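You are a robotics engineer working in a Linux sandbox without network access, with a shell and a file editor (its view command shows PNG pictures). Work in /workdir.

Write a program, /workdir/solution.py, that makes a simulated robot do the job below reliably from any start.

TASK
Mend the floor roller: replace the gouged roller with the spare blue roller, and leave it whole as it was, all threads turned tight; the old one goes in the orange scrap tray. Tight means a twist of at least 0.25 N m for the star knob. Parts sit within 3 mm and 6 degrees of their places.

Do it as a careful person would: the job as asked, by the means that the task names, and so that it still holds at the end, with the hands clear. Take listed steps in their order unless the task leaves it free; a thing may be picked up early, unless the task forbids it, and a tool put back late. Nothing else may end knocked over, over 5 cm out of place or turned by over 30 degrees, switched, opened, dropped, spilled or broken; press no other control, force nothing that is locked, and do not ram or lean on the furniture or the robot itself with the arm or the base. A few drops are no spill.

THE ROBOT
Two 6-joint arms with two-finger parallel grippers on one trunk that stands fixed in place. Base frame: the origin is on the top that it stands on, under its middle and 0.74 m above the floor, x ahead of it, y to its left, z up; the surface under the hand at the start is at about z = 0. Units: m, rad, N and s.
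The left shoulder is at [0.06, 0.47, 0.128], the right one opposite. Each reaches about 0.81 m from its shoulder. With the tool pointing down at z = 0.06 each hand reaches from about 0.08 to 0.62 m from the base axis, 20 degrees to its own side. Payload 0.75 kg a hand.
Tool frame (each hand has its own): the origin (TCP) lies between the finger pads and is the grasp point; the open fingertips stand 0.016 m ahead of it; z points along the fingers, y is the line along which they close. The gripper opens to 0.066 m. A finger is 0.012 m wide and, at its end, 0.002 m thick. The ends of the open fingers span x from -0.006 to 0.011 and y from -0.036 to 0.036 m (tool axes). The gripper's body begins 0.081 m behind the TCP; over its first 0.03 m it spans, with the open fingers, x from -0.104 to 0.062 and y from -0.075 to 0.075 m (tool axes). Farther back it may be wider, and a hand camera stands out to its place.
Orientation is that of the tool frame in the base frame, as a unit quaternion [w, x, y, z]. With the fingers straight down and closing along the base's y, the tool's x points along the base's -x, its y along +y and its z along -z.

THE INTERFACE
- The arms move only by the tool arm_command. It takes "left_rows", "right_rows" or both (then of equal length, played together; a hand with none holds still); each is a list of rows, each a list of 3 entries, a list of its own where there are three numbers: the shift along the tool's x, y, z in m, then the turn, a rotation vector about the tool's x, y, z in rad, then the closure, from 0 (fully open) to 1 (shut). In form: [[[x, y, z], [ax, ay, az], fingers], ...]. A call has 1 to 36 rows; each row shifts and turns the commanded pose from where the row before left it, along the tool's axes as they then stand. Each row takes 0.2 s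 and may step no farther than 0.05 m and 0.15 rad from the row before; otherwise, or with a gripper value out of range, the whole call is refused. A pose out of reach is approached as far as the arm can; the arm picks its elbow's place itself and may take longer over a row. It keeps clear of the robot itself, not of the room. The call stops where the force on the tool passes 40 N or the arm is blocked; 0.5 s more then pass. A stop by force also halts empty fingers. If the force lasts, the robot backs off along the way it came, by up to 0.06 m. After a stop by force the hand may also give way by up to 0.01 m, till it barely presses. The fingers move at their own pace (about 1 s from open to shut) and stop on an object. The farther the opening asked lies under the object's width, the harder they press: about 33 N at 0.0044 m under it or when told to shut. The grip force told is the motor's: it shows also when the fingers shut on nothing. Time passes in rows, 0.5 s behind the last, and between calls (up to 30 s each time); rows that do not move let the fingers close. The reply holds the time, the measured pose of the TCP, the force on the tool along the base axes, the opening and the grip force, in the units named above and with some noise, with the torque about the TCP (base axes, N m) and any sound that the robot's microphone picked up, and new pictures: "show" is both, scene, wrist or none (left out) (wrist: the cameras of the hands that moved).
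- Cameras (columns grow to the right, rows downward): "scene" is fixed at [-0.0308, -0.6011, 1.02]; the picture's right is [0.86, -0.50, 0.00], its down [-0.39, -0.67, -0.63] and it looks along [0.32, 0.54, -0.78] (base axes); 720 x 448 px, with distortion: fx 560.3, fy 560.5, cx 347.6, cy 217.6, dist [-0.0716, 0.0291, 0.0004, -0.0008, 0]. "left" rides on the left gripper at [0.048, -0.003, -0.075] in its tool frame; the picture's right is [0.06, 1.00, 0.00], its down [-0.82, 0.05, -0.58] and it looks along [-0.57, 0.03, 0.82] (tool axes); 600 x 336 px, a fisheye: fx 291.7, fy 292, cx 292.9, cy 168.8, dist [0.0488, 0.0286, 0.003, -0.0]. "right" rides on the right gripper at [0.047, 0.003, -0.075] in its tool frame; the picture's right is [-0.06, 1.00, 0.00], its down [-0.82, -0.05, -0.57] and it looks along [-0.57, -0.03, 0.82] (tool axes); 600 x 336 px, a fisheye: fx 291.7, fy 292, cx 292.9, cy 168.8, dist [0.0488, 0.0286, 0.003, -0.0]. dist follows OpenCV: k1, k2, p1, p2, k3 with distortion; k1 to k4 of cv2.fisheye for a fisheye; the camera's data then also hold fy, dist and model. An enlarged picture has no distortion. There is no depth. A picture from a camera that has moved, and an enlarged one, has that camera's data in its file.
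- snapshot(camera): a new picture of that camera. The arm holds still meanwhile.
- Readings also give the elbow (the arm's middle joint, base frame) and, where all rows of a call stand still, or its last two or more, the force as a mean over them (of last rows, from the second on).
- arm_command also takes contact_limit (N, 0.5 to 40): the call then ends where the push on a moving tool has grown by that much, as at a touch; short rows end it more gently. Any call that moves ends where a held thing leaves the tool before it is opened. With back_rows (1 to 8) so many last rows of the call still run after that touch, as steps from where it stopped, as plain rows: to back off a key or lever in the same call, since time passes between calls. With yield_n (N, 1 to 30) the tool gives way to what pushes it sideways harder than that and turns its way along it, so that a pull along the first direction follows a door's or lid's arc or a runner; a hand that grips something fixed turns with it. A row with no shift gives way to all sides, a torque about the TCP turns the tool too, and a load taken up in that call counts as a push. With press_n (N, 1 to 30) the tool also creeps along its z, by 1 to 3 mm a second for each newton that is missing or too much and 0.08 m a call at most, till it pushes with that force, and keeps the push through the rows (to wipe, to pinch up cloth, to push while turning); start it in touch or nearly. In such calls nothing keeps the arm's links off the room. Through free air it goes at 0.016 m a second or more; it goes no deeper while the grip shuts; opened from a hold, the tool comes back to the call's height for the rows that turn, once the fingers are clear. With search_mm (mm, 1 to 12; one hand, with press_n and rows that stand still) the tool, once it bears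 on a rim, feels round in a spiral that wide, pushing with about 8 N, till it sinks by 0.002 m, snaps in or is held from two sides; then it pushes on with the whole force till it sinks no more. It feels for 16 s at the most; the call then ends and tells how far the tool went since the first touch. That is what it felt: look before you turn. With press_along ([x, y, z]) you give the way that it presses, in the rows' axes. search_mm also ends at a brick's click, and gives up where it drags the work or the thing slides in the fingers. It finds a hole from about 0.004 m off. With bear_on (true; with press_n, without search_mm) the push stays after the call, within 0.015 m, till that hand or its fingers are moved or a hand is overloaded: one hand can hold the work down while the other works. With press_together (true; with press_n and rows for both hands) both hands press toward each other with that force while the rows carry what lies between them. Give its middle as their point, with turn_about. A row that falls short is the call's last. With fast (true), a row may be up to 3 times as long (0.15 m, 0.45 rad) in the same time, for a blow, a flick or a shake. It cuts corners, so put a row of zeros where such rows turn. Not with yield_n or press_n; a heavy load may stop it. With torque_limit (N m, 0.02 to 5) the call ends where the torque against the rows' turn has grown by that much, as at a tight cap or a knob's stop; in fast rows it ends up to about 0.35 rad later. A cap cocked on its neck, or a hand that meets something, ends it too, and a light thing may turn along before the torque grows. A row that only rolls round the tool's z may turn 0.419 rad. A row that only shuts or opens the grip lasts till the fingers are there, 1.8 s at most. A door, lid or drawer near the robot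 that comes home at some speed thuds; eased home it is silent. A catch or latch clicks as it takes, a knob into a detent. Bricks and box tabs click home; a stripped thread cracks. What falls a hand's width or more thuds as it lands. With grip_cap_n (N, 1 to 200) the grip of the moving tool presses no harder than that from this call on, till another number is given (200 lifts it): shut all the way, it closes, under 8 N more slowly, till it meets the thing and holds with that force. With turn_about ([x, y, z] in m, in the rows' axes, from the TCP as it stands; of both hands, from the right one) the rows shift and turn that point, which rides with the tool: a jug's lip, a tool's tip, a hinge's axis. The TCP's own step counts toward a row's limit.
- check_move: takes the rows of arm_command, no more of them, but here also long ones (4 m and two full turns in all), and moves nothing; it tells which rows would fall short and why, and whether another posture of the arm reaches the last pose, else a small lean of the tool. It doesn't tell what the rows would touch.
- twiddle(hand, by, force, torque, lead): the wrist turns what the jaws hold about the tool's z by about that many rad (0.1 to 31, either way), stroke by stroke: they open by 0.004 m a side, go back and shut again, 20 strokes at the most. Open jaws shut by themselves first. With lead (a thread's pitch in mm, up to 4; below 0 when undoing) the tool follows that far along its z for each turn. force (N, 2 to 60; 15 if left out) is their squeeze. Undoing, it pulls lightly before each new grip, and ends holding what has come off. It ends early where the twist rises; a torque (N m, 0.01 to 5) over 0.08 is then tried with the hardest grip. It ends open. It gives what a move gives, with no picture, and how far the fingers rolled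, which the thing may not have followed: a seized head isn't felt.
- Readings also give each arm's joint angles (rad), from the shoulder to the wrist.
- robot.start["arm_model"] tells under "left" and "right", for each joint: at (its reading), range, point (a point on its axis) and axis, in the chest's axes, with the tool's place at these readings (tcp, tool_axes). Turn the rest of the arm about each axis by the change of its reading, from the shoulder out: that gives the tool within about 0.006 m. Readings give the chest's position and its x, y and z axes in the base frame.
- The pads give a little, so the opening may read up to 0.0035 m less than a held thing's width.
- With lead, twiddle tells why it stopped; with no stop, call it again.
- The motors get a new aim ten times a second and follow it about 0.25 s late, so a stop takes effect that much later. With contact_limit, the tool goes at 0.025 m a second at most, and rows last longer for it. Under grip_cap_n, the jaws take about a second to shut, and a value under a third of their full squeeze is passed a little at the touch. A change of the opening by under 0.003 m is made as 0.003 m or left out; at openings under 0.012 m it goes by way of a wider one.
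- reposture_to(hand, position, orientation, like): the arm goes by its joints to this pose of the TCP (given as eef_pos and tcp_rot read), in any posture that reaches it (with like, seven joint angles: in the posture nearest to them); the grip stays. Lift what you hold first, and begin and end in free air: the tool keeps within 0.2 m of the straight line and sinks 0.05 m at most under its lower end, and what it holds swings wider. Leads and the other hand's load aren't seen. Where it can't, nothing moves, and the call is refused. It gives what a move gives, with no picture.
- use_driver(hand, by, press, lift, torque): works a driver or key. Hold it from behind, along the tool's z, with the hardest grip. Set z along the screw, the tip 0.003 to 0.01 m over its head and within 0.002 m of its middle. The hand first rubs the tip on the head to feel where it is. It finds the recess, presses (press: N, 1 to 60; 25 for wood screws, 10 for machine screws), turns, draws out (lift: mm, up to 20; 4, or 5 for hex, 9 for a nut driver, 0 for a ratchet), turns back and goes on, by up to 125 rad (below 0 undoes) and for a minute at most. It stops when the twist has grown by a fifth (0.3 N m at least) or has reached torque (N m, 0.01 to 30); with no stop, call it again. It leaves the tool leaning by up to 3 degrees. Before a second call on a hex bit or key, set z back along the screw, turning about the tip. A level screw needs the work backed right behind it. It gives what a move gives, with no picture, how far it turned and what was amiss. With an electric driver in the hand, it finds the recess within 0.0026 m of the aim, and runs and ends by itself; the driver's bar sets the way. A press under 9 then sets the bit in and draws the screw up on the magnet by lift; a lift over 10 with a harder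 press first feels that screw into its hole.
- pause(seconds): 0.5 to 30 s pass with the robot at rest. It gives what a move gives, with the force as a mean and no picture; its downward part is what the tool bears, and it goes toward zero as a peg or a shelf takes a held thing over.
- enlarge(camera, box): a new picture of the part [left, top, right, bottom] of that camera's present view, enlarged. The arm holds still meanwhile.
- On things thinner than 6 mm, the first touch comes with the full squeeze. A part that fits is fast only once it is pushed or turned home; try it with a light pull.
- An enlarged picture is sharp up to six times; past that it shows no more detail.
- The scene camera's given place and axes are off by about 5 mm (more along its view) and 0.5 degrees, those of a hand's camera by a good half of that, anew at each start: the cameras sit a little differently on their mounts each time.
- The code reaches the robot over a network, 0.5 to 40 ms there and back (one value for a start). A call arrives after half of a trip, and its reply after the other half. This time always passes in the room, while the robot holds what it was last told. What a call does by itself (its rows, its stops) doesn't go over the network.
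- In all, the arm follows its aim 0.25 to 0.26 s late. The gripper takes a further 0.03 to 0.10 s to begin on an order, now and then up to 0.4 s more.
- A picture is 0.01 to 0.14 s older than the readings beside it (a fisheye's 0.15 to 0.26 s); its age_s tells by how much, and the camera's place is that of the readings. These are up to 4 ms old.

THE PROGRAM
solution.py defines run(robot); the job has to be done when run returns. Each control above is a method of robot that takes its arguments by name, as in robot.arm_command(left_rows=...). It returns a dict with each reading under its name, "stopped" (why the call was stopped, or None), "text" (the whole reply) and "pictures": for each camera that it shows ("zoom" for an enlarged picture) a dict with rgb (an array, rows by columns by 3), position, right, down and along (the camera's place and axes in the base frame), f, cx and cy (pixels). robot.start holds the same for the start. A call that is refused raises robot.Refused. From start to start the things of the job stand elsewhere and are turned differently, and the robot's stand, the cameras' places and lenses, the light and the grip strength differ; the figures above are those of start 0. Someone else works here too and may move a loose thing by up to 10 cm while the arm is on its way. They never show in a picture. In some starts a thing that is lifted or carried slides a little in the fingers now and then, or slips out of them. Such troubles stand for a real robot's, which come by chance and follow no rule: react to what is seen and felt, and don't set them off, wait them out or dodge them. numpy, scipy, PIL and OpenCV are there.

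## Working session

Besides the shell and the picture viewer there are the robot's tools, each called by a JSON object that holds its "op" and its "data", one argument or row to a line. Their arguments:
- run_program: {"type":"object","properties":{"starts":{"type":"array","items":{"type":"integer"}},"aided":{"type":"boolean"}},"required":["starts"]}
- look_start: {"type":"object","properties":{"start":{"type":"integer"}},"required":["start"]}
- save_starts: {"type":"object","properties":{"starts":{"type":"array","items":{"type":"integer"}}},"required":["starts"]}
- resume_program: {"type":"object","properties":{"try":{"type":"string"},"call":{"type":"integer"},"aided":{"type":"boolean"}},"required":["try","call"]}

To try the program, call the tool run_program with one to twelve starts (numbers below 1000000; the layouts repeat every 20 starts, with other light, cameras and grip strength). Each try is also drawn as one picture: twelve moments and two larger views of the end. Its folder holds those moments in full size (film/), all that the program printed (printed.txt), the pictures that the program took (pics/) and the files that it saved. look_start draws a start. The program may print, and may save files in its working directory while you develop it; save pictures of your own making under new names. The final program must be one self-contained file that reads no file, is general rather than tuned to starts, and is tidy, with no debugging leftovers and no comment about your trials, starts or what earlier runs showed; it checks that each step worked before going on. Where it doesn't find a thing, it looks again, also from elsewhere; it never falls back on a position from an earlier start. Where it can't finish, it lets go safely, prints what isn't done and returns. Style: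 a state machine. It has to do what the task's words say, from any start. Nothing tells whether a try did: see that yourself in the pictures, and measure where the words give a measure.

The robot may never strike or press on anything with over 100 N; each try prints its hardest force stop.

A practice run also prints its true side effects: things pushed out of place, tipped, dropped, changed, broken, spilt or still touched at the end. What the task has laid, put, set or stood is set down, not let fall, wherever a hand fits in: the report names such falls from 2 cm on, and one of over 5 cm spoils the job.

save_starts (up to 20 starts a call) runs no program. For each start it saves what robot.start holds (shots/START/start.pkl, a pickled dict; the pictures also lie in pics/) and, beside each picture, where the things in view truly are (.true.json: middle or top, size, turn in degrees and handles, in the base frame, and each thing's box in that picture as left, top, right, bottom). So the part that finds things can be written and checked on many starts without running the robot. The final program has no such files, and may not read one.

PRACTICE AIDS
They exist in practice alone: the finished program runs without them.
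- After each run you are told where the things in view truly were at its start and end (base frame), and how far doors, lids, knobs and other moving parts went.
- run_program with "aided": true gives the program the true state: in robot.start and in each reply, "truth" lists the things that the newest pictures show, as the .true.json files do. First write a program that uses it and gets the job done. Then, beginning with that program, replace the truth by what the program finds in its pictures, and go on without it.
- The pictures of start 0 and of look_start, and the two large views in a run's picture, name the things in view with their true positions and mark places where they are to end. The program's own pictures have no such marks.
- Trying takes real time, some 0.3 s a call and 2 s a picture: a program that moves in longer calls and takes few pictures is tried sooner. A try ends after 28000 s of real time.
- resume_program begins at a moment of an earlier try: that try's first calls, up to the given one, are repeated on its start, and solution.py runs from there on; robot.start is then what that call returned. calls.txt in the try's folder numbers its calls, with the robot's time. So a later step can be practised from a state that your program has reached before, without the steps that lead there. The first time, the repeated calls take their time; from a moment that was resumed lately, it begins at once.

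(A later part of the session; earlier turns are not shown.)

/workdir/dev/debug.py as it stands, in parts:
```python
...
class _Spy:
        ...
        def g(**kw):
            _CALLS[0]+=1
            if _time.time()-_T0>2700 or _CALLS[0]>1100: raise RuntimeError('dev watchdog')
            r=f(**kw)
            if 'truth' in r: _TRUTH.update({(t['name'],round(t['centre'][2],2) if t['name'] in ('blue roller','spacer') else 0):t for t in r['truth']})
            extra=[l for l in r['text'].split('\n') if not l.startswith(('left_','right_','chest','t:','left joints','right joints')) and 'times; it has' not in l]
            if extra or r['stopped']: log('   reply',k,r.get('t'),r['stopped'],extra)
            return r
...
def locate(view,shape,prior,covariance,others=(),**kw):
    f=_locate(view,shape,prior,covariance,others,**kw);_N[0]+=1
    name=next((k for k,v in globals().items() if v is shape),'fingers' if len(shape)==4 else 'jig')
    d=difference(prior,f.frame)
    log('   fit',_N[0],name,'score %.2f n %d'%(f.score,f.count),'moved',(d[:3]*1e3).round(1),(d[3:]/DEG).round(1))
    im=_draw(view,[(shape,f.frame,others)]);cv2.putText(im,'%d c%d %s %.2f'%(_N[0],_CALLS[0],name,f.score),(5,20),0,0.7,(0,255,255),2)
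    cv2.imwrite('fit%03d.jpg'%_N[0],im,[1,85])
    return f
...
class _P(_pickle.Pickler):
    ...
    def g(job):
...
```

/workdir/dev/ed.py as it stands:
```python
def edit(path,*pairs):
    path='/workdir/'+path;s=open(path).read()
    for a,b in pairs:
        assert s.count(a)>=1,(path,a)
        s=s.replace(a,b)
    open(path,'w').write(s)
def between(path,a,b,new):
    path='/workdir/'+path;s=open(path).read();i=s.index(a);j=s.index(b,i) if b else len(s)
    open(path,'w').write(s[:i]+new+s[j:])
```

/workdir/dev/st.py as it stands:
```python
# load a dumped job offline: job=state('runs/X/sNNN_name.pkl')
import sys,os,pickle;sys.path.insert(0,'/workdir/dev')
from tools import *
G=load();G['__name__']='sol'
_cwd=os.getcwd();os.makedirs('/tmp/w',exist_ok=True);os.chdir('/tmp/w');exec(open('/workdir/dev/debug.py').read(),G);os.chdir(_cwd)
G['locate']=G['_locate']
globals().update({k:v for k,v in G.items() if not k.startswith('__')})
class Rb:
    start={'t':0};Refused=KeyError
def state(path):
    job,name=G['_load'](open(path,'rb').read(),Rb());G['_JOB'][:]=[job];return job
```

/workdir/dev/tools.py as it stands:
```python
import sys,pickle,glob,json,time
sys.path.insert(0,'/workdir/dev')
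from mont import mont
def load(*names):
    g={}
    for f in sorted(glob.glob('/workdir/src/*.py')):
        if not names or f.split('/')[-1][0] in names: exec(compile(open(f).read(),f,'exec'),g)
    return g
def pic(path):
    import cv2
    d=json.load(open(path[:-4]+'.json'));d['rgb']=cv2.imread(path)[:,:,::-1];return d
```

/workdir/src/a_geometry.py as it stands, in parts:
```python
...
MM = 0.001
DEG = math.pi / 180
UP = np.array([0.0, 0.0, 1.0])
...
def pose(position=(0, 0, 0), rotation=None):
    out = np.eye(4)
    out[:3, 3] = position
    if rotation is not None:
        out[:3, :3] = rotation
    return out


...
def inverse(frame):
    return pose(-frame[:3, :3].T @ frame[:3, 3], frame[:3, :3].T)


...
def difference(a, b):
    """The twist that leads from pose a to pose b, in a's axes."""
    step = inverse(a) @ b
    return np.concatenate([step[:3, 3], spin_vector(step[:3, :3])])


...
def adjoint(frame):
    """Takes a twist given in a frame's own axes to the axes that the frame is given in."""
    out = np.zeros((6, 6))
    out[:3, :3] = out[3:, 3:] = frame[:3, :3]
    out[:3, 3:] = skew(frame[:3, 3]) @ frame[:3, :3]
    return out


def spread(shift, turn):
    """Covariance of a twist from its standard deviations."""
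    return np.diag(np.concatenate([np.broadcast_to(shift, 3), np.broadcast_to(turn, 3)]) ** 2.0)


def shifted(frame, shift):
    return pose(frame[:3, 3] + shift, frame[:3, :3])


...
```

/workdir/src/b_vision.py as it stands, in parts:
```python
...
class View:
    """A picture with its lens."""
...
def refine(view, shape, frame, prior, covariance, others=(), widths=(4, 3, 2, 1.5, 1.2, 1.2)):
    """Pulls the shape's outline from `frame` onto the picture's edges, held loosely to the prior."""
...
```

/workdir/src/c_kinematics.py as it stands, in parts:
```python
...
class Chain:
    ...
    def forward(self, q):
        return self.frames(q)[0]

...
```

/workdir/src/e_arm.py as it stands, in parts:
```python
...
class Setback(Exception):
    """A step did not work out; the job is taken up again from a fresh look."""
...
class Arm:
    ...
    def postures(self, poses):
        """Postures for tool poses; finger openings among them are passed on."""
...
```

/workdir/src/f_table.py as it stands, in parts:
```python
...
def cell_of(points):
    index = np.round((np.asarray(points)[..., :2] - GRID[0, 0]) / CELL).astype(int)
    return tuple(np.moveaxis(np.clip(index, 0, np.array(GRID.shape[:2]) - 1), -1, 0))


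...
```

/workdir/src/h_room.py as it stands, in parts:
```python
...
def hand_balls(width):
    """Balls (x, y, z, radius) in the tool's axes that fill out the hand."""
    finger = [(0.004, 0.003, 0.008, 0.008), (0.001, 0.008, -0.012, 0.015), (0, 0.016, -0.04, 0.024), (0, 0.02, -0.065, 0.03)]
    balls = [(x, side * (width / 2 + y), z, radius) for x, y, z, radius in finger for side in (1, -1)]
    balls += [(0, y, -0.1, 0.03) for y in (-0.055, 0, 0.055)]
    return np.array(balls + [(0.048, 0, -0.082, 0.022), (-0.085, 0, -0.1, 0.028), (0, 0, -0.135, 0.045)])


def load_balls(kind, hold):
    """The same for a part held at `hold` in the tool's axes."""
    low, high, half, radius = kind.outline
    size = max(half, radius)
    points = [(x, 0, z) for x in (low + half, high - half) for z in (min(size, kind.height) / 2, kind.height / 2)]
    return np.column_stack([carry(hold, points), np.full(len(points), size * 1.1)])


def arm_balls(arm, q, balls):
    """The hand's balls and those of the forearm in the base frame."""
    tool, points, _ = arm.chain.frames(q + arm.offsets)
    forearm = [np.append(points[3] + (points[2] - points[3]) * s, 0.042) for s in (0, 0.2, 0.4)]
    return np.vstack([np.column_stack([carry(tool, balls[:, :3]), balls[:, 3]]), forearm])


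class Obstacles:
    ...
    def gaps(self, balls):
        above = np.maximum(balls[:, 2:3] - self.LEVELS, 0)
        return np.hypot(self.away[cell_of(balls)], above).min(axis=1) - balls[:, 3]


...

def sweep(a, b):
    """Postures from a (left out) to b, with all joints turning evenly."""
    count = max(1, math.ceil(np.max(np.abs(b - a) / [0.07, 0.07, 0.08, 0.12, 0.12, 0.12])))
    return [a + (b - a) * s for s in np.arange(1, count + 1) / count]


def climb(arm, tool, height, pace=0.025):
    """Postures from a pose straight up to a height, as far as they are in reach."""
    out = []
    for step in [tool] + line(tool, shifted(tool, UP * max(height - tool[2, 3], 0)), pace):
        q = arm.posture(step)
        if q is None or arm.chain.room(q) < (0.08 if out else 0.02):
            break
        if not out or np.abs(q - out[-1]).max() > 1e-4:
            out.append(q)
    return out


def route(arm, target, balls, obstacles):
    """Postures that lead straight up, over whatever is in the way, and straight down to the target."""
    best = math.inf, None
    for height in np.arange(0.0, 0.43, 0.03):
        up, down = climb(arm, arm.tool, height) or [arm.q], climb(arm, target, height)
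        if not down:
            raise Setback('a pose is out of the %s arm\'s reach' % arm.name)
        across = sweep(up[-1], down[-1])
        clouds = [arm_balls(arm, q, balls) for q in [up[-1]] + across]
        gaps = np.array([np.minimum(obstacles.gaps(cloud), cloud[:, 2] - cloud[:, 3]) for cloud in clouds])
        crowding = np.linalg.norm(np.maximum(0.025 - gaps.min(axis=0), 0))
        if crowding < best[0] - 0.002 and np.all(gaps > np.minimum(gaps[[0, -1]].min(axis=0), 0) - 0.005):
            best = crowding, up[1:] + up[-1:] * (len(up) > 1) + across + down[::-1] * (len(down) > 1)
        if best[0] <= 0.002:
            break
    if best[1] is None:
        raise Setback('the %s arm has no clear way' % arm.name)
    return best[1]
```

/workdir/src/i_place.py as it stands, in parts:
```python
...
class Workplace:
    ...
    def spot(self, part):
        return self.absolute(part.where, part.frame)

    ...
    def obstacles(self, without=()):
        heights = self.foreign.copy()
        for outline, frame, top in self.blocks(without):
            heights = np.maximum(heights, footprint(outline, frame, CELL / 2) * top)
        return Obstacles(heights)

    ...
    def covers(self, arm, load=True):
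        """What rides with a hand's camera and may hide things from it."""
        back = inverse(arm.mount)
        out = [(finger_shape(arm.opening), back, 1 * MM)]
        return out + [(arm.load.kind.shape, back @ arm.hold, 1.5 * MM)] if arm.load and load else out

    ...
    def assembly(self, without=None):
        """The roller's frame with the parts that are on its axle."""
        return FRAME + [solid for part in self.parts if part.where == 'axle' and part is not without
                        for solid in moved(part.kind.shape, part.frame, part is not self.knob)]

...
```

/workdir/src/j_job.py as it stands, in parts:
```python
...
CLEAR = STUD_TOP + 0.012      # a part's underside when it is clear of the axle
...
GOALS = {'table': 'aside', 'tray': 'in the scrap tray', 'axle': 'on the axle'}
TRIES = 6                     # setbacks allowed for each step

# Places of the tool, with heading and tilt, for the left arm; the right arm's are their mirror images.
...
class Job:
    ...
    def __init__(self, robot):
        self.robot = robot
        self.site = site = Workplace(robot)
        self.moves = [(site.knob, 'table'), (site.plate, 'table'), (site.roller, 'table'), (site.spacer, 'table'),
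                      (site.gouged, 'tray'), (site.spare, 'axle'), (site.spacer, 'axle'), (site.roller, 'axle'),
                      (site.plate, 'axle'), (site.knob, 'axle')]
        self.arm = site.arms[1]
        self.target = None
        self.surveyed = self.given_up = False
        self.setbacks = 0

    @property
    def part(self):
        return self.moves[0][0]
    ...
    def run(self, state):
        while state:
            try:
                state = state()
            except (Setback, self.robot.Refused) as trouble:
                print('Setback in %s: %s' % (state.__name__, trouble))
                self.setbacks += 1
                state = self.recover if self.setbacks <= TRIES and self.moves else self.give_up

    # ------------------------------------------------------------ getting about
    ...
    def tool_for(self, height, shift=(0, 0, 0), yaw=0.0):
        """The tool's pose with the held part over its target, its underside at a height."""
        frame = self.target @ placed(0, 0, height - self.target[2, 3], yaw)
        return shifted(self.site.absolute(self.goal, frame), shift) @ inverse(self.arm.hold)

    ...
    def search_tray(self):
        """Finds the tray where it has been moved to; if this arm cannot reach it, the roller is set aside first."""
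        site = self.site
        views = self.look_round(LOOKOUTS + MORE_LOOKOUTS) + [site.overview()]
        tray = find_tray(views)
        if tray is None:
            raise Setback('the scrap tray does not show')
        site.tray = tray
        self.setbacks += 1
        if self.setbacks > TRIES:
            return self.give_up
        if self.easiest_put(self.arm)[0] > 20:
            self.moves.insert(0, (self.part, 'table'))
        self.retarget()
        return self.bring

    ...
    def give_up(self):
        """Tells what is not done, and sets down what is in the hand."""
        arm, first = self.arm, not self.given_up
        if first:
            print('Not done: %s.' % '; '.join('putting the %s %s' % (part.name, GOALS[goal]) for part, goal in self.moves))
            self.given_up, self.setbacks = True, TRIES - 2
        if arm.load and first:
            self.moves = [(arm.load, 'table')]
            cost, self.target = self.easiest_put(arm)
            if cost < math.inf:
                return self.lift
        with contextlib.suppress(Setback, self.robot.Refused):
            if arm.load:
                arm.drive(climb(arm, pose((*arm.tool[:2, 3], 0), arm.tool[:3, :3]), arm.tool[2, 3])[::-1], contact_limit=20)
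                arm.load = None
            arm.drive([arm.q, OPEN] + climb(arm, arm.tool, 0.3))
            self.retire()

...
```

```bash
cd /workdir && cat > /tmp/e.py <<'EOF'
import sys;sys.path.insert(0,'/workdir/dev')
from ed import *
edit('src/j_job.py',
("""TRIES = 6                     # setbacks allowed for each step
""","""TRIES = 6                     # setbacks allowed for each move of a part
STEPS = 220                   # states allowed in all; the job itself takes about 85
"""),
("""        self.setbacks = 0

    @property
    def part(self):""","""        self.setbacks, self.steps = 0, STEPS

    @property
    def part(self):"""),
("""        while state:
            try:
""","""        while state:
            self.steps -= 1
            if self.steps < 0 or self.setbacks > TRIES:
                state = self.give_up
            try:
"""),
("""                state = self.recover if self.setbacks <= TRIES and self.moves else self.give_up
""","""                state = self.recover if self.moves else self.give_up
"""),
("""        if self.setbacks > TRIES:
            return self.give_up
        if self.easiest_put""","""        if self.easiest_put"""),
("self.given_up, self.setbacks = True, TRIES - 2","self.given_up, self.setbacks, self.steps = True, TRIES - 2, 15"))
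between('src/h_room.py','def sweep(','def climb(','''def sweep(a, b, bow=np.zeros((2, 6))):
    """Postures from a to b, with all joints turning evenly but for a bow, given as the sizes of two sine waves."""
    count = max(1, math.ceil(np.max((np.abs(b - a) + [2, 4] @ np.abs(bow)) / [0.07, 0.07, 0.08, 0.12, 0.12, 0.12])))
    share = np.linspace(0, 1, count + 1)[:, None]
    return list(a + (b - a) * share + np.sin(share * [math.pi, 2 * math.pi]) @ bow)


''')
between('src/h_room.py','def route(',None,'''def route(arm, target, balls, obstacles):
    """Postures that lead straight up, over or round whatever is in the way, and straight down to the target."""
    def gaps_along(postures):
        clouds = np.array([arm_balls(arm, q, balls) for q in postures])
        return np.minimum(obstacles.gaps(clouds), clouds[..., 2] - clouds[..., 3])

    def crowding(postures):
        if min(map(arm.chain.room, postures[1:-1]), default=1) < min(0.08, *map(arm.chain.room, postures[::len(postures) - 1])):
            return math.inf
        return np.linalg.norm(np.maximum(0.025 - gaps_along(postures).min(axis=0), 0))

    best = math.inf, None, None
    for height in np.arange(0.0, 0.43, 0.03):
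        up, down = climb(arm, arm.tool, height) or [arm.q], climb(arm, target, height)
        if not down:
            raise Setback('a pose is out of the %s arm\\'s reach' % arm.name)
        cost = crowding(sweep(up[-1], down[-1]))
        if cost < best[0] - 0.002 or best[1] is None:
            best = cost, up, down
        if cost <= 0.002:
            break
    (cost, up, down), bow, chance = best, np.zeros((2, 6)), np.random.default_rng(0)
    least = crowding([up[-1], down[-1]])
    for size in np.geomspace(0.4, 0.05, 300):
        if cost < least + 0.008:
            break
        trial = bow + chance.normal(size=(2, 6)) * (chance.random((2, 6)) < 0.4) * size * [[1], [0.4]]
        trial_cost = crowding(sweep(up[-1], down[-1], trial)) + 0.003 * np.linalg.norm(trial)
        if trial_cost < cost:
            cost, bow = trial_cost, trial
    across = sweep(up[-1], down[-1], bow)
    gaps = gaps_along(across)
    if np.any(gaps < np.minimum(gaps[[0, -1]].min(axis=0), 0) - 0.005):
        raise Setback('the %s arm has no clear way' % arm.name)
    return up[1:] + across[len(up) == 1:] + down[::-1] * (len(down) > 1)
''')
edit('src/h_room.py',("""        above = np.maximum(balls[:, 2:3] - self.LEVELS, 0)
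        return np.hypot(self.away[cell_of(balls)], above).min(axis=1) - balls[:, 3]""","""        above = np.maximum(balls[..., 2:3] - self.LEVELS, 0)
        return np.hypot(self.away[cell_of(balls)], above).min(axis=-1) - balls[..., 3]"""))
EOF
python3 /tmp/e.py
cat > /tmp/a.py <<'EOF'
import sys;sys.path.insert(0,'/workdir/dev')
from st import *
import time
for p in ['017_start66/s145_bring.pkl','017_start71/s133_bring.pkl','017_start67/s130_bring.pkl','017_start71/s109_find.pkl']+[f.split('runs/')[1] for f in sorted(glob.glob('/workdir/runs/017_start60/s*_bring.pkl'))]:
    job=state('/workdir/runs/'+p);arm=job.arm;site=job.site
    if 'bring' in p: target=job.tool_for(CLEAR if job.goal=='axle' else 0.045)
    else: target=shifted(site.spot(job.part), UP * job.part.kind.standoff) @ job.part.kind.grasp
    balls=hand_balls(arm.opening)
    if arm.load: balls=np.vstack([balls,load_balls(arm.load.kind,arm.hold)])
    ob=site.obstacles();t=time.time()
    try:
        r=route(arm,target,balls,ob)
        cl=np.array([arm_balls(arm,q,balls) for q in r]);g=np.minimum(ob.gaps(cl),cl[...,2]-cl[...,3]).min(axis=1)
        print(p,job.part.name,len(r),'%.1fs'%(time.time()-t),(g*1e3).round().astype(int),'maxz %.2f'%max(arm.chain.forward(q)[2,3] for q in r))
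    except Setback as e: print(p,e,time.time()-t)
EOF
python3 /tmp/a.py
```

```text
017_start66/s145_bring.pkl spare roller 65 0.1s [ 30  32  32  32  35  43  52  65  65  64  61  62  66  72  76  74  71  64  65  64  64  63  62  60  61  65  64  66  69  74  74  79  83  88  96  98 103 105 107 107 108 108 105 105 106 102 101 101  99  97  95  90  86  76
  61  49  36  25  15  11   9   9   9   9  -3] maxz 0.33
017_start71/s133_bring.pkl gouged roller 41 0.1s [ 18  38  38  52  66  78  85  90  97  97  93  85  74  61  50  47  56  63  65  68  75  90  97 106 108 109 112 110 105  97  92  85  85  83  78  77  73  66  48  24   0] maxz 0.39
017_start67/s130_bring.pkl gouged roller 40 0.1s [ 22  45  45  59  72  83  92  98 100 101  98  93  88  83  89 100 115 124 137 130 114  96  78  68  64  68  76  81  92  99 107 115 123 123 119  98  73  49  24   0] maxz 0.38
017_start71/s109_find.pkl spacer 41 0.1s [ 65  65  65  65  65  65  65  65  67  75  75  77  80  85  79  71  65  59  53  46  41  42  58  59  67  89 101  84  70  61  58  60  65  72  80  80  56  33  11   2   1] maxz 0.41
017_start60/s070_bring.pkl star knob 22 0.0s [ 20  36  36  38  41  49  60  69  84  95 111 111 103  99  93  84  76  62  51  47  47  33] maxz 0.31
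017_start60/s086_bring.pkl side plate 21 0.0s [21 41 41 40 39 49 67 82 77 79 79 79 78 75 75 75 69 64 62 48 31] maxz 0.30
017_start60/s100_bring.pkl outer roller 26 0.0s [22 46 69 69 59 49 39 29 24 22 28 39 53 43 35 28 31 39 49 61 61 61 54 41 33 30] maxz 0.36
017_start60/s114_bring.pkl spacer 20 0.0s [15 35 35 35 39 48 64 79 59 59 49 43 38 35 31 31 31 31 31 28] maxz 0.30
017_start60/s130_bring.pkl gouged roller 16 0.0s [21 44 68 68 46 38 46 60 60 65 71 71 68 49 24  0] maxz 0.36
017_start60/s147_bring.pkl spare roller 23 0.0s [37 50 50 50 50 51 57 69 80 80 80 80 81 64 55 45 39 37 38 38 38 18 -2] maxz 0.33
017_start60/s170_bring.pkl spacer 20 0.0s [30 30 30 30 30 34 34 37 47 56 56 75 63 47 38 34 33 33 15 -4] maxz 0.30
017_start60/s191_bring.pkl outer roller 27 0.0s [35 39 50 61 61 61 61 49 40 34 38 39 48 57 40 29 26 25 30 38 48 58 67 67 44 21 -2] maxz 0.36
017_start60/s218_bring.pkl side plate 25 0.0s [ 40  63  70  76  85  96 107 119 130 140 152 152 156 147 130 106  89  69  56  48  45  41  41  20  -1] maxz 0.31
017_start60/s239_bring.pkl star knob 21 0.0s [ 44  47  49  57  72  78  86  96 102 111 111  95  80  63  50  42  38  35  35  18   1] maxz 0.31
```

```bash
cd /workdir && sed -n 1,60p runs/017_start78/log.txt | cut -c1-200; ls runs/017_start78/pics | head -50; cat runs/017_start78/calls.txt | head -30 | cut -c1-150
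```

```text
[0] == begin star knob -> table right t 0 cpu 1
[2] == survey star knob -> table right t 2 cpu 1
[3]    reply snapshot None None ['taken']
[5]   travel r 20 t 12 [ 219. -323.  373.] miss [-1.4 -2.9  2.7] [ 1.1 -0.1  0.3] lead [ 4. -3. -2. -7. -1. -0.] F [2. 3. 6.] Mz 0.07 t6 -0.03 w 66.0 g 0
[6]    reply snapshot None None ['taken']
[7]   travel r 8 t 15 [ 169. -168.  367.] miss [-1.1  2.  -2.7] [-0.2  0.2  0.1] lead [  3.  -1. -15. -10.   4.  -1.] F [ 2. -7. -7.] Mz 0.23 t6 0.06 w 66.0 g 0
[8]    reply snapshot None None ['taken']
[9]    fit 1 fingers score 0.93 n 177 moved [-2.4 -2.5  1.6] [-0.1  0.1 -0.1]
[10]   travel r 3 t 17 [ 101. -152.  339.] miss [-1.7  0.4 -0.8] [-0.2  0.2 -0. ] lead [-0. -3.  1. -5. -6. -2.] F [ 1. -0.  3.] Mz -0.14 t6 -0.05 w 66.0 g 0
[11]    fit 2 jig score 0.45 n 476 moved [ 34.7 116.9  -5.7] [ 1.5 -1.5 -4.7]
[11]    fit 3 jig score 0.67 n 487 moved [-18.  119.7  -2. ] [-0.3 -0.8 19.8]
[12]    fit 4 jig score 0.69 n 910 moved [ 1.1 -0.3  0.2] [-0.2 -0.1  0.2]
[13]   travel r 27 t 24 [ 300. -472.  360.] miss [ 0.2 -1.7 -0.2] [-0.5  0.2  0.1] lead [ -5. -17. -11.   5.  -2.   5.] F [ 1.  0. -5.] Mz -0.03 t6 -0.02 w 66.0 g 0
[15]   travel l 20 t 34 [219. 323. 373.] miss [-1.5  2.9  2.6] [-1.2  0.1 -0.1] lead [ 4. -4. -0. -9. -2. -4.] F [ 0. -4.  6.] Mz 0.14 t6 0.01 w 66.0 g 0
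[16]    reply snapshot None None ['taken']
[17]   travel l 8 t 37 [168. 168. 367.] miss [-1.6 -1.7 -3.4] [ 0.2  0.1 -0.3] lead [  1.   1. -20.  -9.   6.  -3.] F [ 1.  7. -7.] Mz -0.26 t6 0.01 w 66.0 g 0
[18]    reply snapshot None None ['taken']
[19]    fit 5 fingers score 0.93 n 165 moved [-0.8  0.9 -1.8] [0.  0.  0.4]
[20]   travel l 6 t 39 [159.  -4. 337.] miss [ 1.1 -1.  -2.6] [ 0.5 -0.3  0.1] lead [ -4.  -5. -15.   3.  -4.  -3.] F [-1.  5. -1.] Mz 0.2 t6 -0.03 w 66.0 g 0
[21]    fit 6 jig score 0.51 n 580 moved [-74.5  14.    4.9] [-1.   4.6  7.5]
[21]    jig [ 0.1696 -0.0139  0.0003 -0.0688] tray [ 0.25   -0.2775] spare [ 0.15  -0.125] err [array([-1. ,  1. ,  0.7, -3.5, -2.9, -2. ]), array([ 1.5, -0.4, -0.2,  0.5,  0.1,  0.4])]
[21] == plan star knob -> table left t 39 cpu 4
[21]    take [0.    0.    0.219] -60 put [0.175 0.13  0.   ] -60 left
[21] == find star knob -> table left t 39 cpu 5
[22]   travel l 24 t 46 [171. -15. 280.] miss [ 1.5 -1.6 -7.2] [ 0.6  0.2 -0. ] lead [ -1. -25. -11.  -1.   4.   1.] F [  4. -19.  10.] Mz 0.01 t6 0.01 w 50.0 g 0
[23]    fit 7 jig score 0.44 n 886 moved [ 3.7 -8.  -6.3] [-2.1 -0.8  1.6]
[24]    fit 8 KNOB score 0.66 n 221 moved [-0.4 -0.8 -2.4] [ 2.4 -1.2 -0. ]
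[24]    seated star knob [ -0.9  -0.1 216.6] tilt [-2.7 -0.2] yaw -60
[25]   travel l 2 t 49 [162.  -4. 281.] miss [ 0.5 -1.5 -3.3] [ 0.4 -0.4 -0.1] lead [  1. -29.  -5.   1.   1.   1.] F [  2. -18.   9.] Mz 0.06 t6 0.02 w 50.0 g 0
[26]    fit 9 jig score 0.43 n 882 moved [ 1.3  0.5 -0.5] [ 0.  -0.5  0. ]
[27]    fit 10 KNOB score 0.68 n 223 moved [-0.4 -0.8  0. ] [ 2.3 -1.4 -0. ]
[27]    seated star knob [ -0.9  -0.1 216.6] tilt [-2.7  0.1] yaw -60
[27] == grasp star knob -> table left t 49 cpu 6
[28]   grasp l 3 t 50 [161.  -3. 247.] miss [ 0.4 -0.2 -1. ] [ 0.4 -0.1  0. ] lead [  1. -31.   0.   5.  -7.   1.] F [  4. -17.   6.] Mz -0.02 t6 -0.06 w 50.0 g 0
[29]   grasp l 2 t 51 [160.  -3. 240.] miss [-0.7 -0.2  0. ] [-0.1  0.1 -0.2] lead [  1. -28.  -4.   2.  -2.   3.] F [  3. -16.   6.] Mz 0.02 t6 -0.04 w 50.0 g 0
[30]   grasp l 1 t 52 [158.  -4. 240.]  lead [ -1. -27.  -5.  -5.  -1.   3.] F [ 1. -3.  1.] Mz -0.07 t6 0.05 w 38.5 g 32
[30] == unscrew star knob -> table left t 52 cpu 6
[31]   unscrew l 5 t 54 [159.  -5. 241.] miss [-2.2 -1.8 -4.5] [-0.   0.4  0.1] lead [  0. -14. -23.  -9.  11.  -7.] F [ -2.  17. -11.] Mz -0.12 t6 0.11 w 38.4 g 31
[32]   go_back l 11 t 57 [161.  -2. 242.] miss [0.5 0.9 1.7] [-0.5 -0.3  0.3] lead [ -3.   0. -26.   8.  12.  -5.] F [-6. 13. -7.] Mz 0.07 t6 -0.00 w 50.4 g 0
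[33]   unscrew l 9 t 60 [156.  -6. 247.] miss [-4.9 -2.7  0.9] [-0.8  0.5 -0.5] lead [ -4.  -8. -15. -12.  11.  -2.] F [-3. 16. -5.] Mz -0.13 t6 0.12 w 38.5 g 30
[34]   unscrew l 3 t 61 [157.  -6. 248.] miss [-4.2 -2.6 -5.1] [ 0.2  0.7 -0.1] lead [ -8. -18. -17. -13.   6. -10.] F [ -3.  20. -18.] Mz -0.03 t6 0.18 w 38.4 g 30
[35]   go_back l 11 t 64 [162.  -2. 242.] miss [1.4 0.8 1.5] [-0.3 -0.1  0.5] lead [ -0.  -3. -22.   5.   8.  -7.] F [-4. 13. -7.] Mz 0.08 t6 0.01 w 50.5 g 0
[36]   unscrew l 9 t 67 [156.  -6. 248.] miss [-4.7 -2.7  1. ] [-0.7  0.4 -0.3] lead [ -5.  -9. -12.  -9.   9.  -5.] F [-2. 16. -5.] Mz -0.2 t6 0.02 w 38.5 g 31
[37]   go_back l 11 t 70 [162.  -3. 243.] miss [1.1 0.2 2.1] [-0.5 -0.4  0.1] lead [ -3.  -3. -20.   8.   9.  -2.] F [-4. 12. -7.] Mz 0.09 t6 0.02 w 50.5 g 0
[38]   unscrew l 9 t 72 [157.  -5. 248.] miss [-4.1 -2.1  0.8] [-0.8  0.3 -0.4] lead [ -4.  -4. -23.  -8.  16.  -3.] F [-2. 16. -4.] Mz -0.16 t6 0.09 w 38.4 g 31
[39]   go_back l 11 t 75 [162.  -3. 243.] miss [0.9 0.5 1.7] [-0.5 -0.2  0.2] lead [ -2.  -3. -22.   5.  10.  -3.] F [-5. 14. -7.] Mz 0.08 t6 0.01 w 50.4 g 0
[40]   unscrew l 9 t 78 [157.  -5. 248.] miss [-4.4 -2.1  0.5] [-0.6  0.3 -0.4] lead [ -5.  -7. -18.  -8.  11.  -2.] F [-1. 17. -5.] Mz -0.16 t6 0.09 w 38.4 g 30
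[41]   go_back l 11 t 81 [162.  -3. 244.] miss [1.1 0.6 1.9] [-0.4 -0.1  0.2] lead [ -1.  -3. -21.   3.   8.  -2.] F [-4. 13. -7.] Mz 0.11 t6 0.03 w 50.4 g 0
[42]   unscrew l 9 t 84 [156.  -5. 248.] miss [-4.6 -2.2  0.4] [-0.8  0.6 -0.1] lead [ -3.  -7. -18. -13.  12.  -7.] F [-3. 15. -4.] Mz -0.14 t6 0.11 w 38.5 g 31
[43]   go_back l 11 t 87 [161.  -3. 244.] miss [0.4 0.1 1.8] [-0.5 -0.1  0.1] lead [ -2.  -3. -21.   4.  10.  -1.] F [-4. 14. -6.] Mz 0.08 t6 -0.00 w 49.4 g 0
[44]   unscrew l 9 t 90 [157.  -5. 249.] miss [-3.9 -2.4  0.7] [-0.6  0.2 -0.3] lead [ -5. -10. -12.  -6.   7.  -3.] F [-1. 16. -6.] Mz -0.12 t6 0.10 w 38.4 g 30
[45]   go_back l 11 t 92 [161.  -2. 245.] miss [0.5 0.8 2.3] [-0.1 -0.1  0.3] lead [ -3.  -6. -14.   7.  -0.  -7.] F [-5. 13. -8.] Mz 0.08 t6 0.01 w 50.4 g 0
[46]   unscrew l 9 t 96 [156.  -5. 250.] miss [-4.6 -2.3  1.2] [-0.8  0.6 -0.4] lead [ -3.  -7. -15. -13.  10.  -3.] F [-2. 15. -4.] Mz -0.12 t6 0.12 w 38.4 g 31
[47]   go_back l 11 t 98 [162.  -3. 244.] miss [0.8 0.1 1.6] [-0.4 -0.2  0.2] lead [ -2.  -4. -20.   6.   8.  -4.] F [-5. 13. -7.] Mz 0.11 t6 0.04 w 50.4 g 0
[48]   unscrew l 9 t 101 [157.  -6. 250.] miss [-4.1 -2.4  1. ] [-0.7  0.5 -0.2] lead [ -3. -10. -11. -11.   7.  -5.] F [-2. 15. -6.] Mz -0.16 t6 0.08 w 38.5 g 31
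[49]   go_back l 11 t 104 [162.  -3. 245.] miss [0.7 0.6 1.8] [-0.2 -0.3  0.4] lead [ -4.  -5. -17.   9.   4.  -9.] F [-4. 12. -7.] Mz 0.09 t6 0.01 w 50.4 g 0
[50]   unscrew l 9 t 107 [156.  -6. 251.] miss [-4.5 -2.4  1. ] [-0.9  0.4 -0.2] lead [ -5.  -5. -19. -10.  14.  -8.] F [-1. 14. -4.] Mz -0.14 t6 0.10 w 38.6 g 30
[51]   go_back l 11 t 110 [162.  -3. 246.] miss [1.5 0.6 1.8] [-0.3 -0.1  0.3] lead [ -0.  -6. -16.   4.   3.  -4.] F [-4. 13. -7.] Mz 0.05 t6 -0.03 w 49.4 g 0
[52]   unscrew l 9 t 113 [156.  -5. 251.] miss [-4.9 -2.2  0.8] [-0.8  0.4 -0.6] lead [ -5.  -4. -21. -11.  15.  -1.] F [-1. 16. -4.] Mz -0.16 t6 0.08 w 38.5 g 31
[53]   go_back l 11 t 116 [162.  -2. 246.] miss [0.5 0.8 1.4] [-0.3 -0.3  0.3] lead [ -4.  -2. -24.   9.  10.  -6.] F [-5. 14. -7.] Mz 0.1 t6 0.02 w 50.5 g 0
000_left.json
000_left.png
000_right.json
000_right.png
000_scene.json
000_scene.png
003_scene.json
003_scene.png
007_right.json
007_right.png
009_right.json
009_right.png
010_zoom.json
010_zoom.png
013_zoom.json
013_zoom.png
014_zoom.json
014_zoom.png
020_left.json
020_left.png
022_left.json
022_left.png
023_zoom.json
023_zoom.png
026_zoom.json
026_zoom.png
029_zoom.json
029_zoom.png
030_zoom.json
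030_zoom.png
032_zoom.json
032_zoom.png
033_zoom.json
033_zoom.png
111_zoom.json
111_zoom.png
118_zoom.json
118_zoom.png
121_zoom.json
121_zoom.png
130_zoom.json
130_zoom.png
137_zoom.json
137_zoom.png
141_zoom.json
141_zoom.png
143_zoom.json
143_zoom.png
155_zoom.json
155_zoom.png
1 0.9 s reposture_to
2 2.5 s reposture_to
3 2.6 s snapshot
4 10.4 s arm_command
5 12.2 s arm_command
6 12.2 s snapshot
7 14.8 s arm_command
8 14.8 s snapshot
9 14.9 s enlarge
10 17.0 s arm_command
11 17.1 s enlarge
12 18.0 s enlarge
13 24.4 s arm_command
14 32.2 s arm_command
15 33.9 s arm_command
16 34.0 s snapshot
17 36.6 s arm_command
18 36.6 s snapshot
19 36.7 s enlarge
20 39.1 s arm_command
21 39.2 s enlarge
22 46.4 s arm_command
23 46.4 s enlarge
24 47.0 s enlarge
25 48.6 s arm_command
26 48.6 s enlarge
27 49.1 s enlarge
28 50.5 s arm_command
29 51.4 s arm_command
30 52.5 s arm_command
```

```bash
cd /workdir && cat > /tmp/a.py <<'EOF'
import sys;sys.path.insert(0,'/workdir/dev')
from st import *
import time
R='/workdir/runs/017_start78/'
out=[]
for s,p in [('s021_plan','026'),('s027_grasp','032')]:
    job=state(R+s+'.pkl');site=job.site;arm=site.arms[0]
    view=View(pic(R+'pics/%s_zoom.png'%p))
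    frame=inverse(arm.camera)@site.jig;shape=site.assembly();oth=site.covers(arm)
    f=refine(view,shape,frame,frame,spread(3*MM,DEG),oth);print(s,'refine',f.score)
    out.append(G['_draw'](view,[(shape,f.frame,oth)]))
    for z in (0.2,0.1,0.0):
      for sd in (2,3,5):
        t=time.time();A=adjoint(pose((0,0,z)));g=locate(view,shape,f.frame,A@spread(3*MM,sd*DEG)@A.T,oth);d=difference(f.frame,g.frame)
        print(z,sd,'%.2f'%g.score,(d[:3]*1e3).round(1),(d[3:]/DEG).round(1),'%.2fs'%(time.time()-t))
        if z==0.2 and sd==3: out.append(G['_draw'](view,[(shape,g.frame,oth)]))
cv2.imwrite('/workdir/pics/z.png',np.hstack([cv2.resize(o,(450,450)) for o in out]))
EOF
python3 /tmp/a.py
```

```text
s021_plan refine 0.5102022896192684
0.2 2 0.80 [16.8 -0.5 -1. ] [-0.1 -4.6 -0.2] 0.45s
0.2 3 0.81 [16.9 -0.5 -1.1] [-0.1 -4.6 -0.2] 0.42s
0.2 5 0.81 [16.9 -0.5 -1.1] [-0.1 -4.6 -0.2] 0.45s
0.1 2 0.80 [16.7 -0.4 -0.9] [-0.1 -4.6 -0.2] 0.39s
0.1 3 0.80 [16.8 -0.4 -1. ] [-0.1 -4.6 -0.2] 0.40s
0.1 5 0.80 [16.8 -0.5 -1. ] [-0.1 -4.6 -0.2] 0.43s
0.0 2 0.79 [16.4 -0.4 -0.6] [-0.1 -4.5 -0.2] 0.44s
0.0 3 0.63 [ 8.8 -0.3  0.4] [-0.1 -2.5 -0.4] 0.43s
0.0 5 0.64 [ 9.8 -0.3  0.9] [-0.1 -2.8 -0.3] 0.44s
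s027_grasp refine 0.48658986443138547
0.2 2 0.60 [ 7.8  0.1 -1.1] [-0.  -2.2 -0.1] 0.33s
0.2 3 0.60 [ 7.8  0.1 -1.1] [-0.  -2.2 -0. ] 0.35s
0.2 5 0.60 [ 7.8  0.1 -1.1] [-0.  -2.2 -0.1] 0.48s
0.1 2 0.60 [ 7.8  0.1 -1.1] [-0.  -2.2 -0. ] 0.46s
0.1 3 0.60 [ 7.8  0.1 -1.1] [-0.  -2.2 -0. ] 0.46s
0.1 5 0.60 [ 7.8  0.1 -1.1] [-0.  -2.2 -0. ] 0.72s
0.0 2 0.60 [ 7.8  0.1 -1.1] [-0.  -2.2 -0. ] 0.63s
0.0 3 0.60 [ 7.8  0.1 -1.1] [-0.  -2.2 -0. ] 0.55s
0.0 5 0.61 [ 7.8  0.1 -1.1] [-0.  -2.2 -0. ] 0.50s
```

View /workdir/pics/z.png

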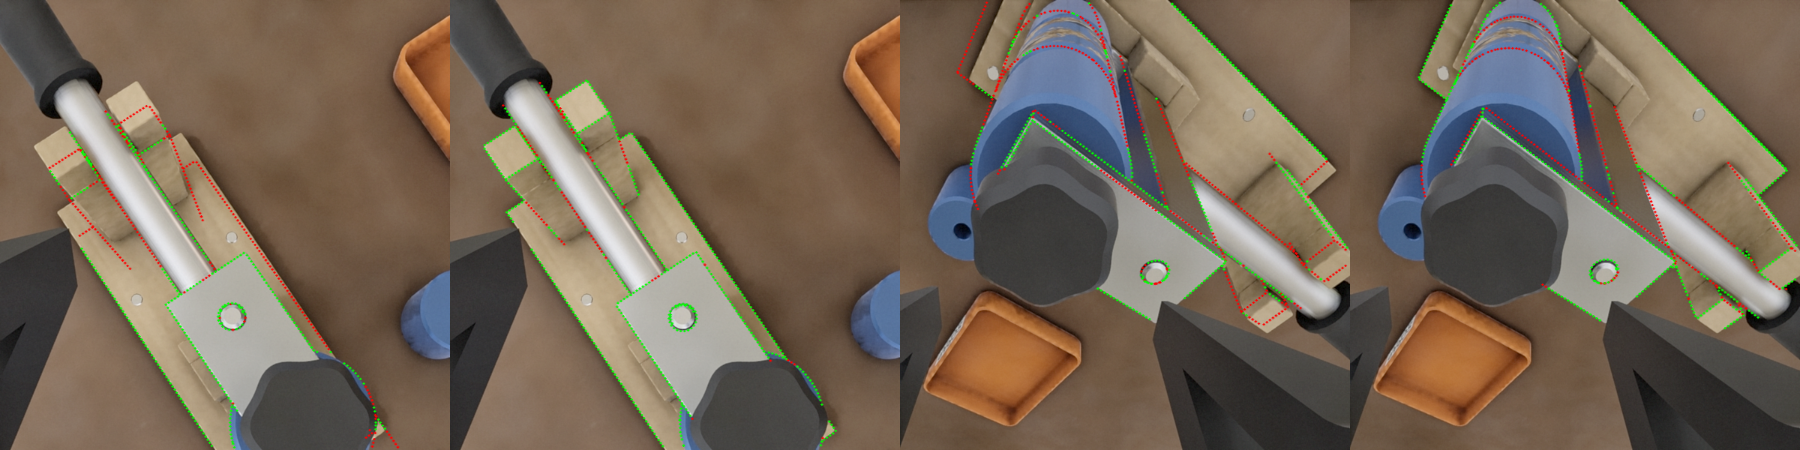

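```bash
cd /workdir && for r in 60 65 72; do echo R$r; grep -E "travel|thread_on .* miss|pass_rim" runs/017_start$r/log.txt | awk '{print}' | sed -E 's/F \[.*//; s/ +/ /g' | sed -n '8,22p' | cut -c1-150; done
```

```text
R60
[23] travel l 18 t 49 [299. 48. 285.] miss [ 1. -1. -1.9] [0.1 0. 0.2] lead [ -3. -6. -13. 1. 0. -0.] 
[71] travel l 22 t 169 [301. 196. 71.] miss [1.4 0.9 3.4] [-0.3 -0.3 -0. ] held [ 3.9 145.3 48.1] lead [ 1. -2. 2. 4. -11. 2.] 
[79] travel l 22 t 184 [307. 47. 278.] miss [-1.7 -3.5 -4.3] [ 0. 0.5 -0.7] lead [ 1. -9. -12. -3. 2. -4.] 
[87] travel l 21 t 195 [147. 165. 61.] miss [-0.8 -0.2 -0. ] [-0. 0.1 -0.3] held [-161.6 107.1 44.8] lead [-0. -5. -3. -2. -2. 6.] 
[95] travel l 16 t 207 [290. 47. 269.] miss [ 1. -1.1 -1.2] [0.1 0.1 0. ] lead [ -0. -8. -10. -4. -5. 2.] 
[101] travel l 26 t 220 [231. 277. 91.] miss [ 1.4 -0.2 0. ] [-0.3 -0.5 -0.2] held [-67.1 233.5 44.7] lead [-2. -6. 0. 6. -0. 2.] 
[109] travel l 30 t 234 [294. 51. 206.] miss [-2.5 0.3 -2.2] [ 0.7 0.2 -0.4] lead [ -3. -28. -3. 1. -8. 6.] 
[115] travel l 20 t 246 [397. 174. 64.] miss [ 1.6 -0.6 0.7] [ 0.2 -0.1 -0.2] held [ 98.9 125.1 45.2] lead [ -3. -6. 3. 2. -10. 4.] 
[124] travel l 32 t 264 [288. 47. 200.] miss [-0.9 -0.2 -4.3] [-0.1 0.2 -0.3] lead [ -1. -3. -11. 3. 3. -3.] 
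[131] travel l 16 t 277 [ 323. -146. 88.] miss [ 0.9 2. -4. ] [0.6 0.3 0. ] held [ 36.2 -198.1 40.2] lead [ -1. -5. -16. -8. 2. 8.] 
[139] travel l 16 t 288 [188. -14. 124.] miss [-1.5 -0. 5.9] [-0.7 -0.1 -0.2] lead [ -1. -21. -11. -4. -0. 3.] 
[141] travel l 1 t 289 [188. -20. 123.] miss [-0.3 -0.5 3.6] [-0.4 -0. 0. ] lead [ -0. -0. -22. 1. 3. -2.] 
[148] travel l 23 t 303 [289. 46. 287.] miss [-0.2 -1.4 -2.5] [ 0.3 0.2 -0.2] held [ -0.3 -1.1 239.5] lead [ -1. -35. -5. -4. 1. 9.] 
[151] thread_on l 1 t 304 [288. 47. 283.] miss [-0.8 -0.6 0.7] [ 0. 0.1 -0. ] held [ -0.9 -0.6 234.7] lead [ -3. -35. 1. -3. -4. 10.] 
[152] thread_on l 1 t 305 [288. 47. 282.] miss [-0.9 -0.3 0.1] [-0.3 -0.1 0.1] held [ -0.8 -0.5 234.1] lead [-4. -8. -2. -3. -2. 3.] 
R65
[23] travel l 19 t 48 [304. 50. 283.] miss [ 1.7 0.5 -3.5] [ 0.5 -0.1 -0. ] lead [ -0. -4. -19. 3. 2. 7.] 
[71] travel l 21 t 166 [306. 195. 72.] miss [1.4 0.4 4. ] [-0.4 -0.5 0.4] held [ 7. 144.1 49.2] lead [ -1. 2. -3. 10. -1. -14.] 
[79] travel l 23 t 180 [312. 49. 278.] miss [-1.6 -1.8 -3.4] [ 0.5 0.4 -0.3] lead [ -1. -7. -16. 1. 1. -8.] 
[87] travel l 29 t 194 [155. 152. 63.] miss [ 0.1 -1.1 -0.1] [-0.6 0.2 -0.2] held [-144.3 87.2 45.2] lead [ 0. -2. -5. 5. 3. -0.] 
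[95] travel l 25 t 207 [293. 50. 267.] miss [ 0.2 1.6 -2.6] [0.4 0.2 0.3] lead [ 2. -32. -5. 2. -4. -6.] 
[102] travel l 32 t 223 [235. 282. 93.] miss [1.8 2.2 0.8] [ 0. -0.8 0.1] held [-71.7 230.6 45.8] lead [ 0. -1. -1. 2. -0. -6.] 
[110] travel l 24 t 236 [297. 51. 208.] miss [-2. -0.5 0.3] [ 0.7 0.4 -0.3] lead [ 0. -32. 11. -4. -15. 5.] 
[118] travel l 21 t 250 [420. 197. 63.] miss [0.7 1.3 0.9] [-0. -0.1 0.3] held [121.7 144.9 45.8] lead [ -2. -2. -2. 6. -5. -11.] 
[126] travel l 14 t 260 [294. 468. 364.] miss [-6.2 -1.6 4.2] [-0.2 -1.3 -0.9] lead [ -6. -1. -25. 7. 4. -8.] 
[128] travel r 24 t 270 [289. 51. 200.] miss [-1.8 1. -3.9] [-0.4 0.2 -0.2] lead [ -0. -12. 5. -6. -8. 2.] 
[134] travel r 19 t 284 [ 408. -217. 91.] miss [ 1.5 -2.4 -0.2] [ 0.1 -0.3 0.2] held [ 107.7 -277.6 44.5] lead [ 0. -3. -10. 3. 5. 4.] 
[144] travel r 26 t 301 [120. -67. 123.] miss [ 0. -0.9 4.8] [ 0.3 -0.6 0.3] lead [ 2. 0. 2. 12. -5. -9.] 
[146] travel r 1 t 303 [125. -72. 120.] miss [ 1. -0.4 -0.9] [ 0. -0.3 -0. ] lead [-1. -6. -1. 7. 4. -1.] 
[154] travel r 50 t 321 [291. 52. 286.] miss [-2.6 0.3 -4. ] [-0.5 0.9 0.1] held [ -3.3 -0.1 237.9] lead [ 2. -9. -12. -11. -5. 0.] 
[157] thread_on r 1 t 322 [293. 54. 274.] miss [-0.1 2.8 -9.4] [-1. 0.5 0.1] held [ -0.5 1.9 224.6] lead [ 3. -47. 9. -10. -11. 10.] 
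R72
[24] travel l 20 t 53 [253. 101. 284.] miss [ 2.6 -1.9 -2.5] [0.3 0.2 0. ] lead [ -1. -28. 6. 0. -7. 6.] 
[72] travel l 19 t 175 [109. 155. 71.] miss [-1.1 -0.2 3.1] [-0.2 0.2 -0.3] held [-138.1 50.2 48.4] lead [ 4. -2. 8. -9. -20. 5.] 
[80] travel l 23 t 188 [261. 103. 278.] miss [ 0.8 -3.3 -3.7] [0.1 0.2 0.2] lead [ -1. -10. -8. -12. -7. -3.] 
[87] travel l 22 t 199 [180. 255. 63.] miss [-2.2 -0.1 1.9] [-0.4 0.3 -0.6] held [-79.7 150. 47.3] lead [ -2. 8. 2. -22. -11. 18.] 
[95] travel l 19 t 211 [243. 101. 267.] miss [ 3.1 -1.6 -2.9] [ 0.6 -0.4 0.3] lead [ 4. -6. -8. -16. -2. 15.] 
[103] travel l 24 t 226 [ 23. 215. 94.] miss [-0.8 -1.7 3. ] [-0.8 0. -0.4] held [-218.1 112.4 48.2] lead [-1. 3. 6. -7. -8. 11.] 
[112] travel l 24 t 242 [249. 108. 205.] miss [ 1.7 2.1 -3. ] [0.8 0.1 0.6] lead [ -0. -4. 5. -12. -17. 5.] 
[120] travel l 19 t 254 [144. 80. 67.] miss [-1. -0.4 3.4] [-0.3 0.3 0. ] held [-103.8 -25.8 48.5] lead [ 1. 0. 8. -23. -20. 10.] 
[128] travel l 32 t 269 [241. 101. 201.] miss [ 1.3 -1.9 -2.6] [ 0.2 0.3 -0.2] lead [ 5. -8. 8. -10. -7. 10.] 
[134] travel l 21 t 282 [321. -63. 90.] miss [ 0.8 3.9 -2. ] [0.4 0. 0. ] held [ 82.1 -169.6 42.5] lead [ 1. -3. -13. -16. -4. 5.] 
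[144] travel l 26 t 300 [297. 473. 367.] miss [-2.7 2.9 7. ] [ 0.9 -1.2 0.6] lead [ -4. -23. 12. 4. -5. 4.] 
[145] travel r 13 t 304 [ 136. -134. 117.] miss [-1.1 0.4 -1. ] [ 0.1 -0.2 0.4] lead [ 1. -4. -2. 4. 2. 9.] 
[152] travel r 48 t 321 [238. 104. 286.] miss [-2.4 0.3 -3.4] [-0.2 0.7 0. ] held [ -3.1 0.1 238.5] lead [ 2. -11. -12. -14. -5. -1.] 
[155] thread_on r 1 t 323 [240. 104. 270.] miss [ -0.1 2.4 -12.7] [-1.3 0.1 -0.2] held [ -0.2 1.3 221.2] lead [ -4. -44. -3. -7. -6. 3.] 
[156] thread_on r 1 t 324 [240. 103. 276.] miss [-0.1 0.6 -7.1] [-0.9 0.1 -0.1] held [ -0.2 -0.3 226.8] lead [ -3. -43. -10. -7. -6. -1.] 
```

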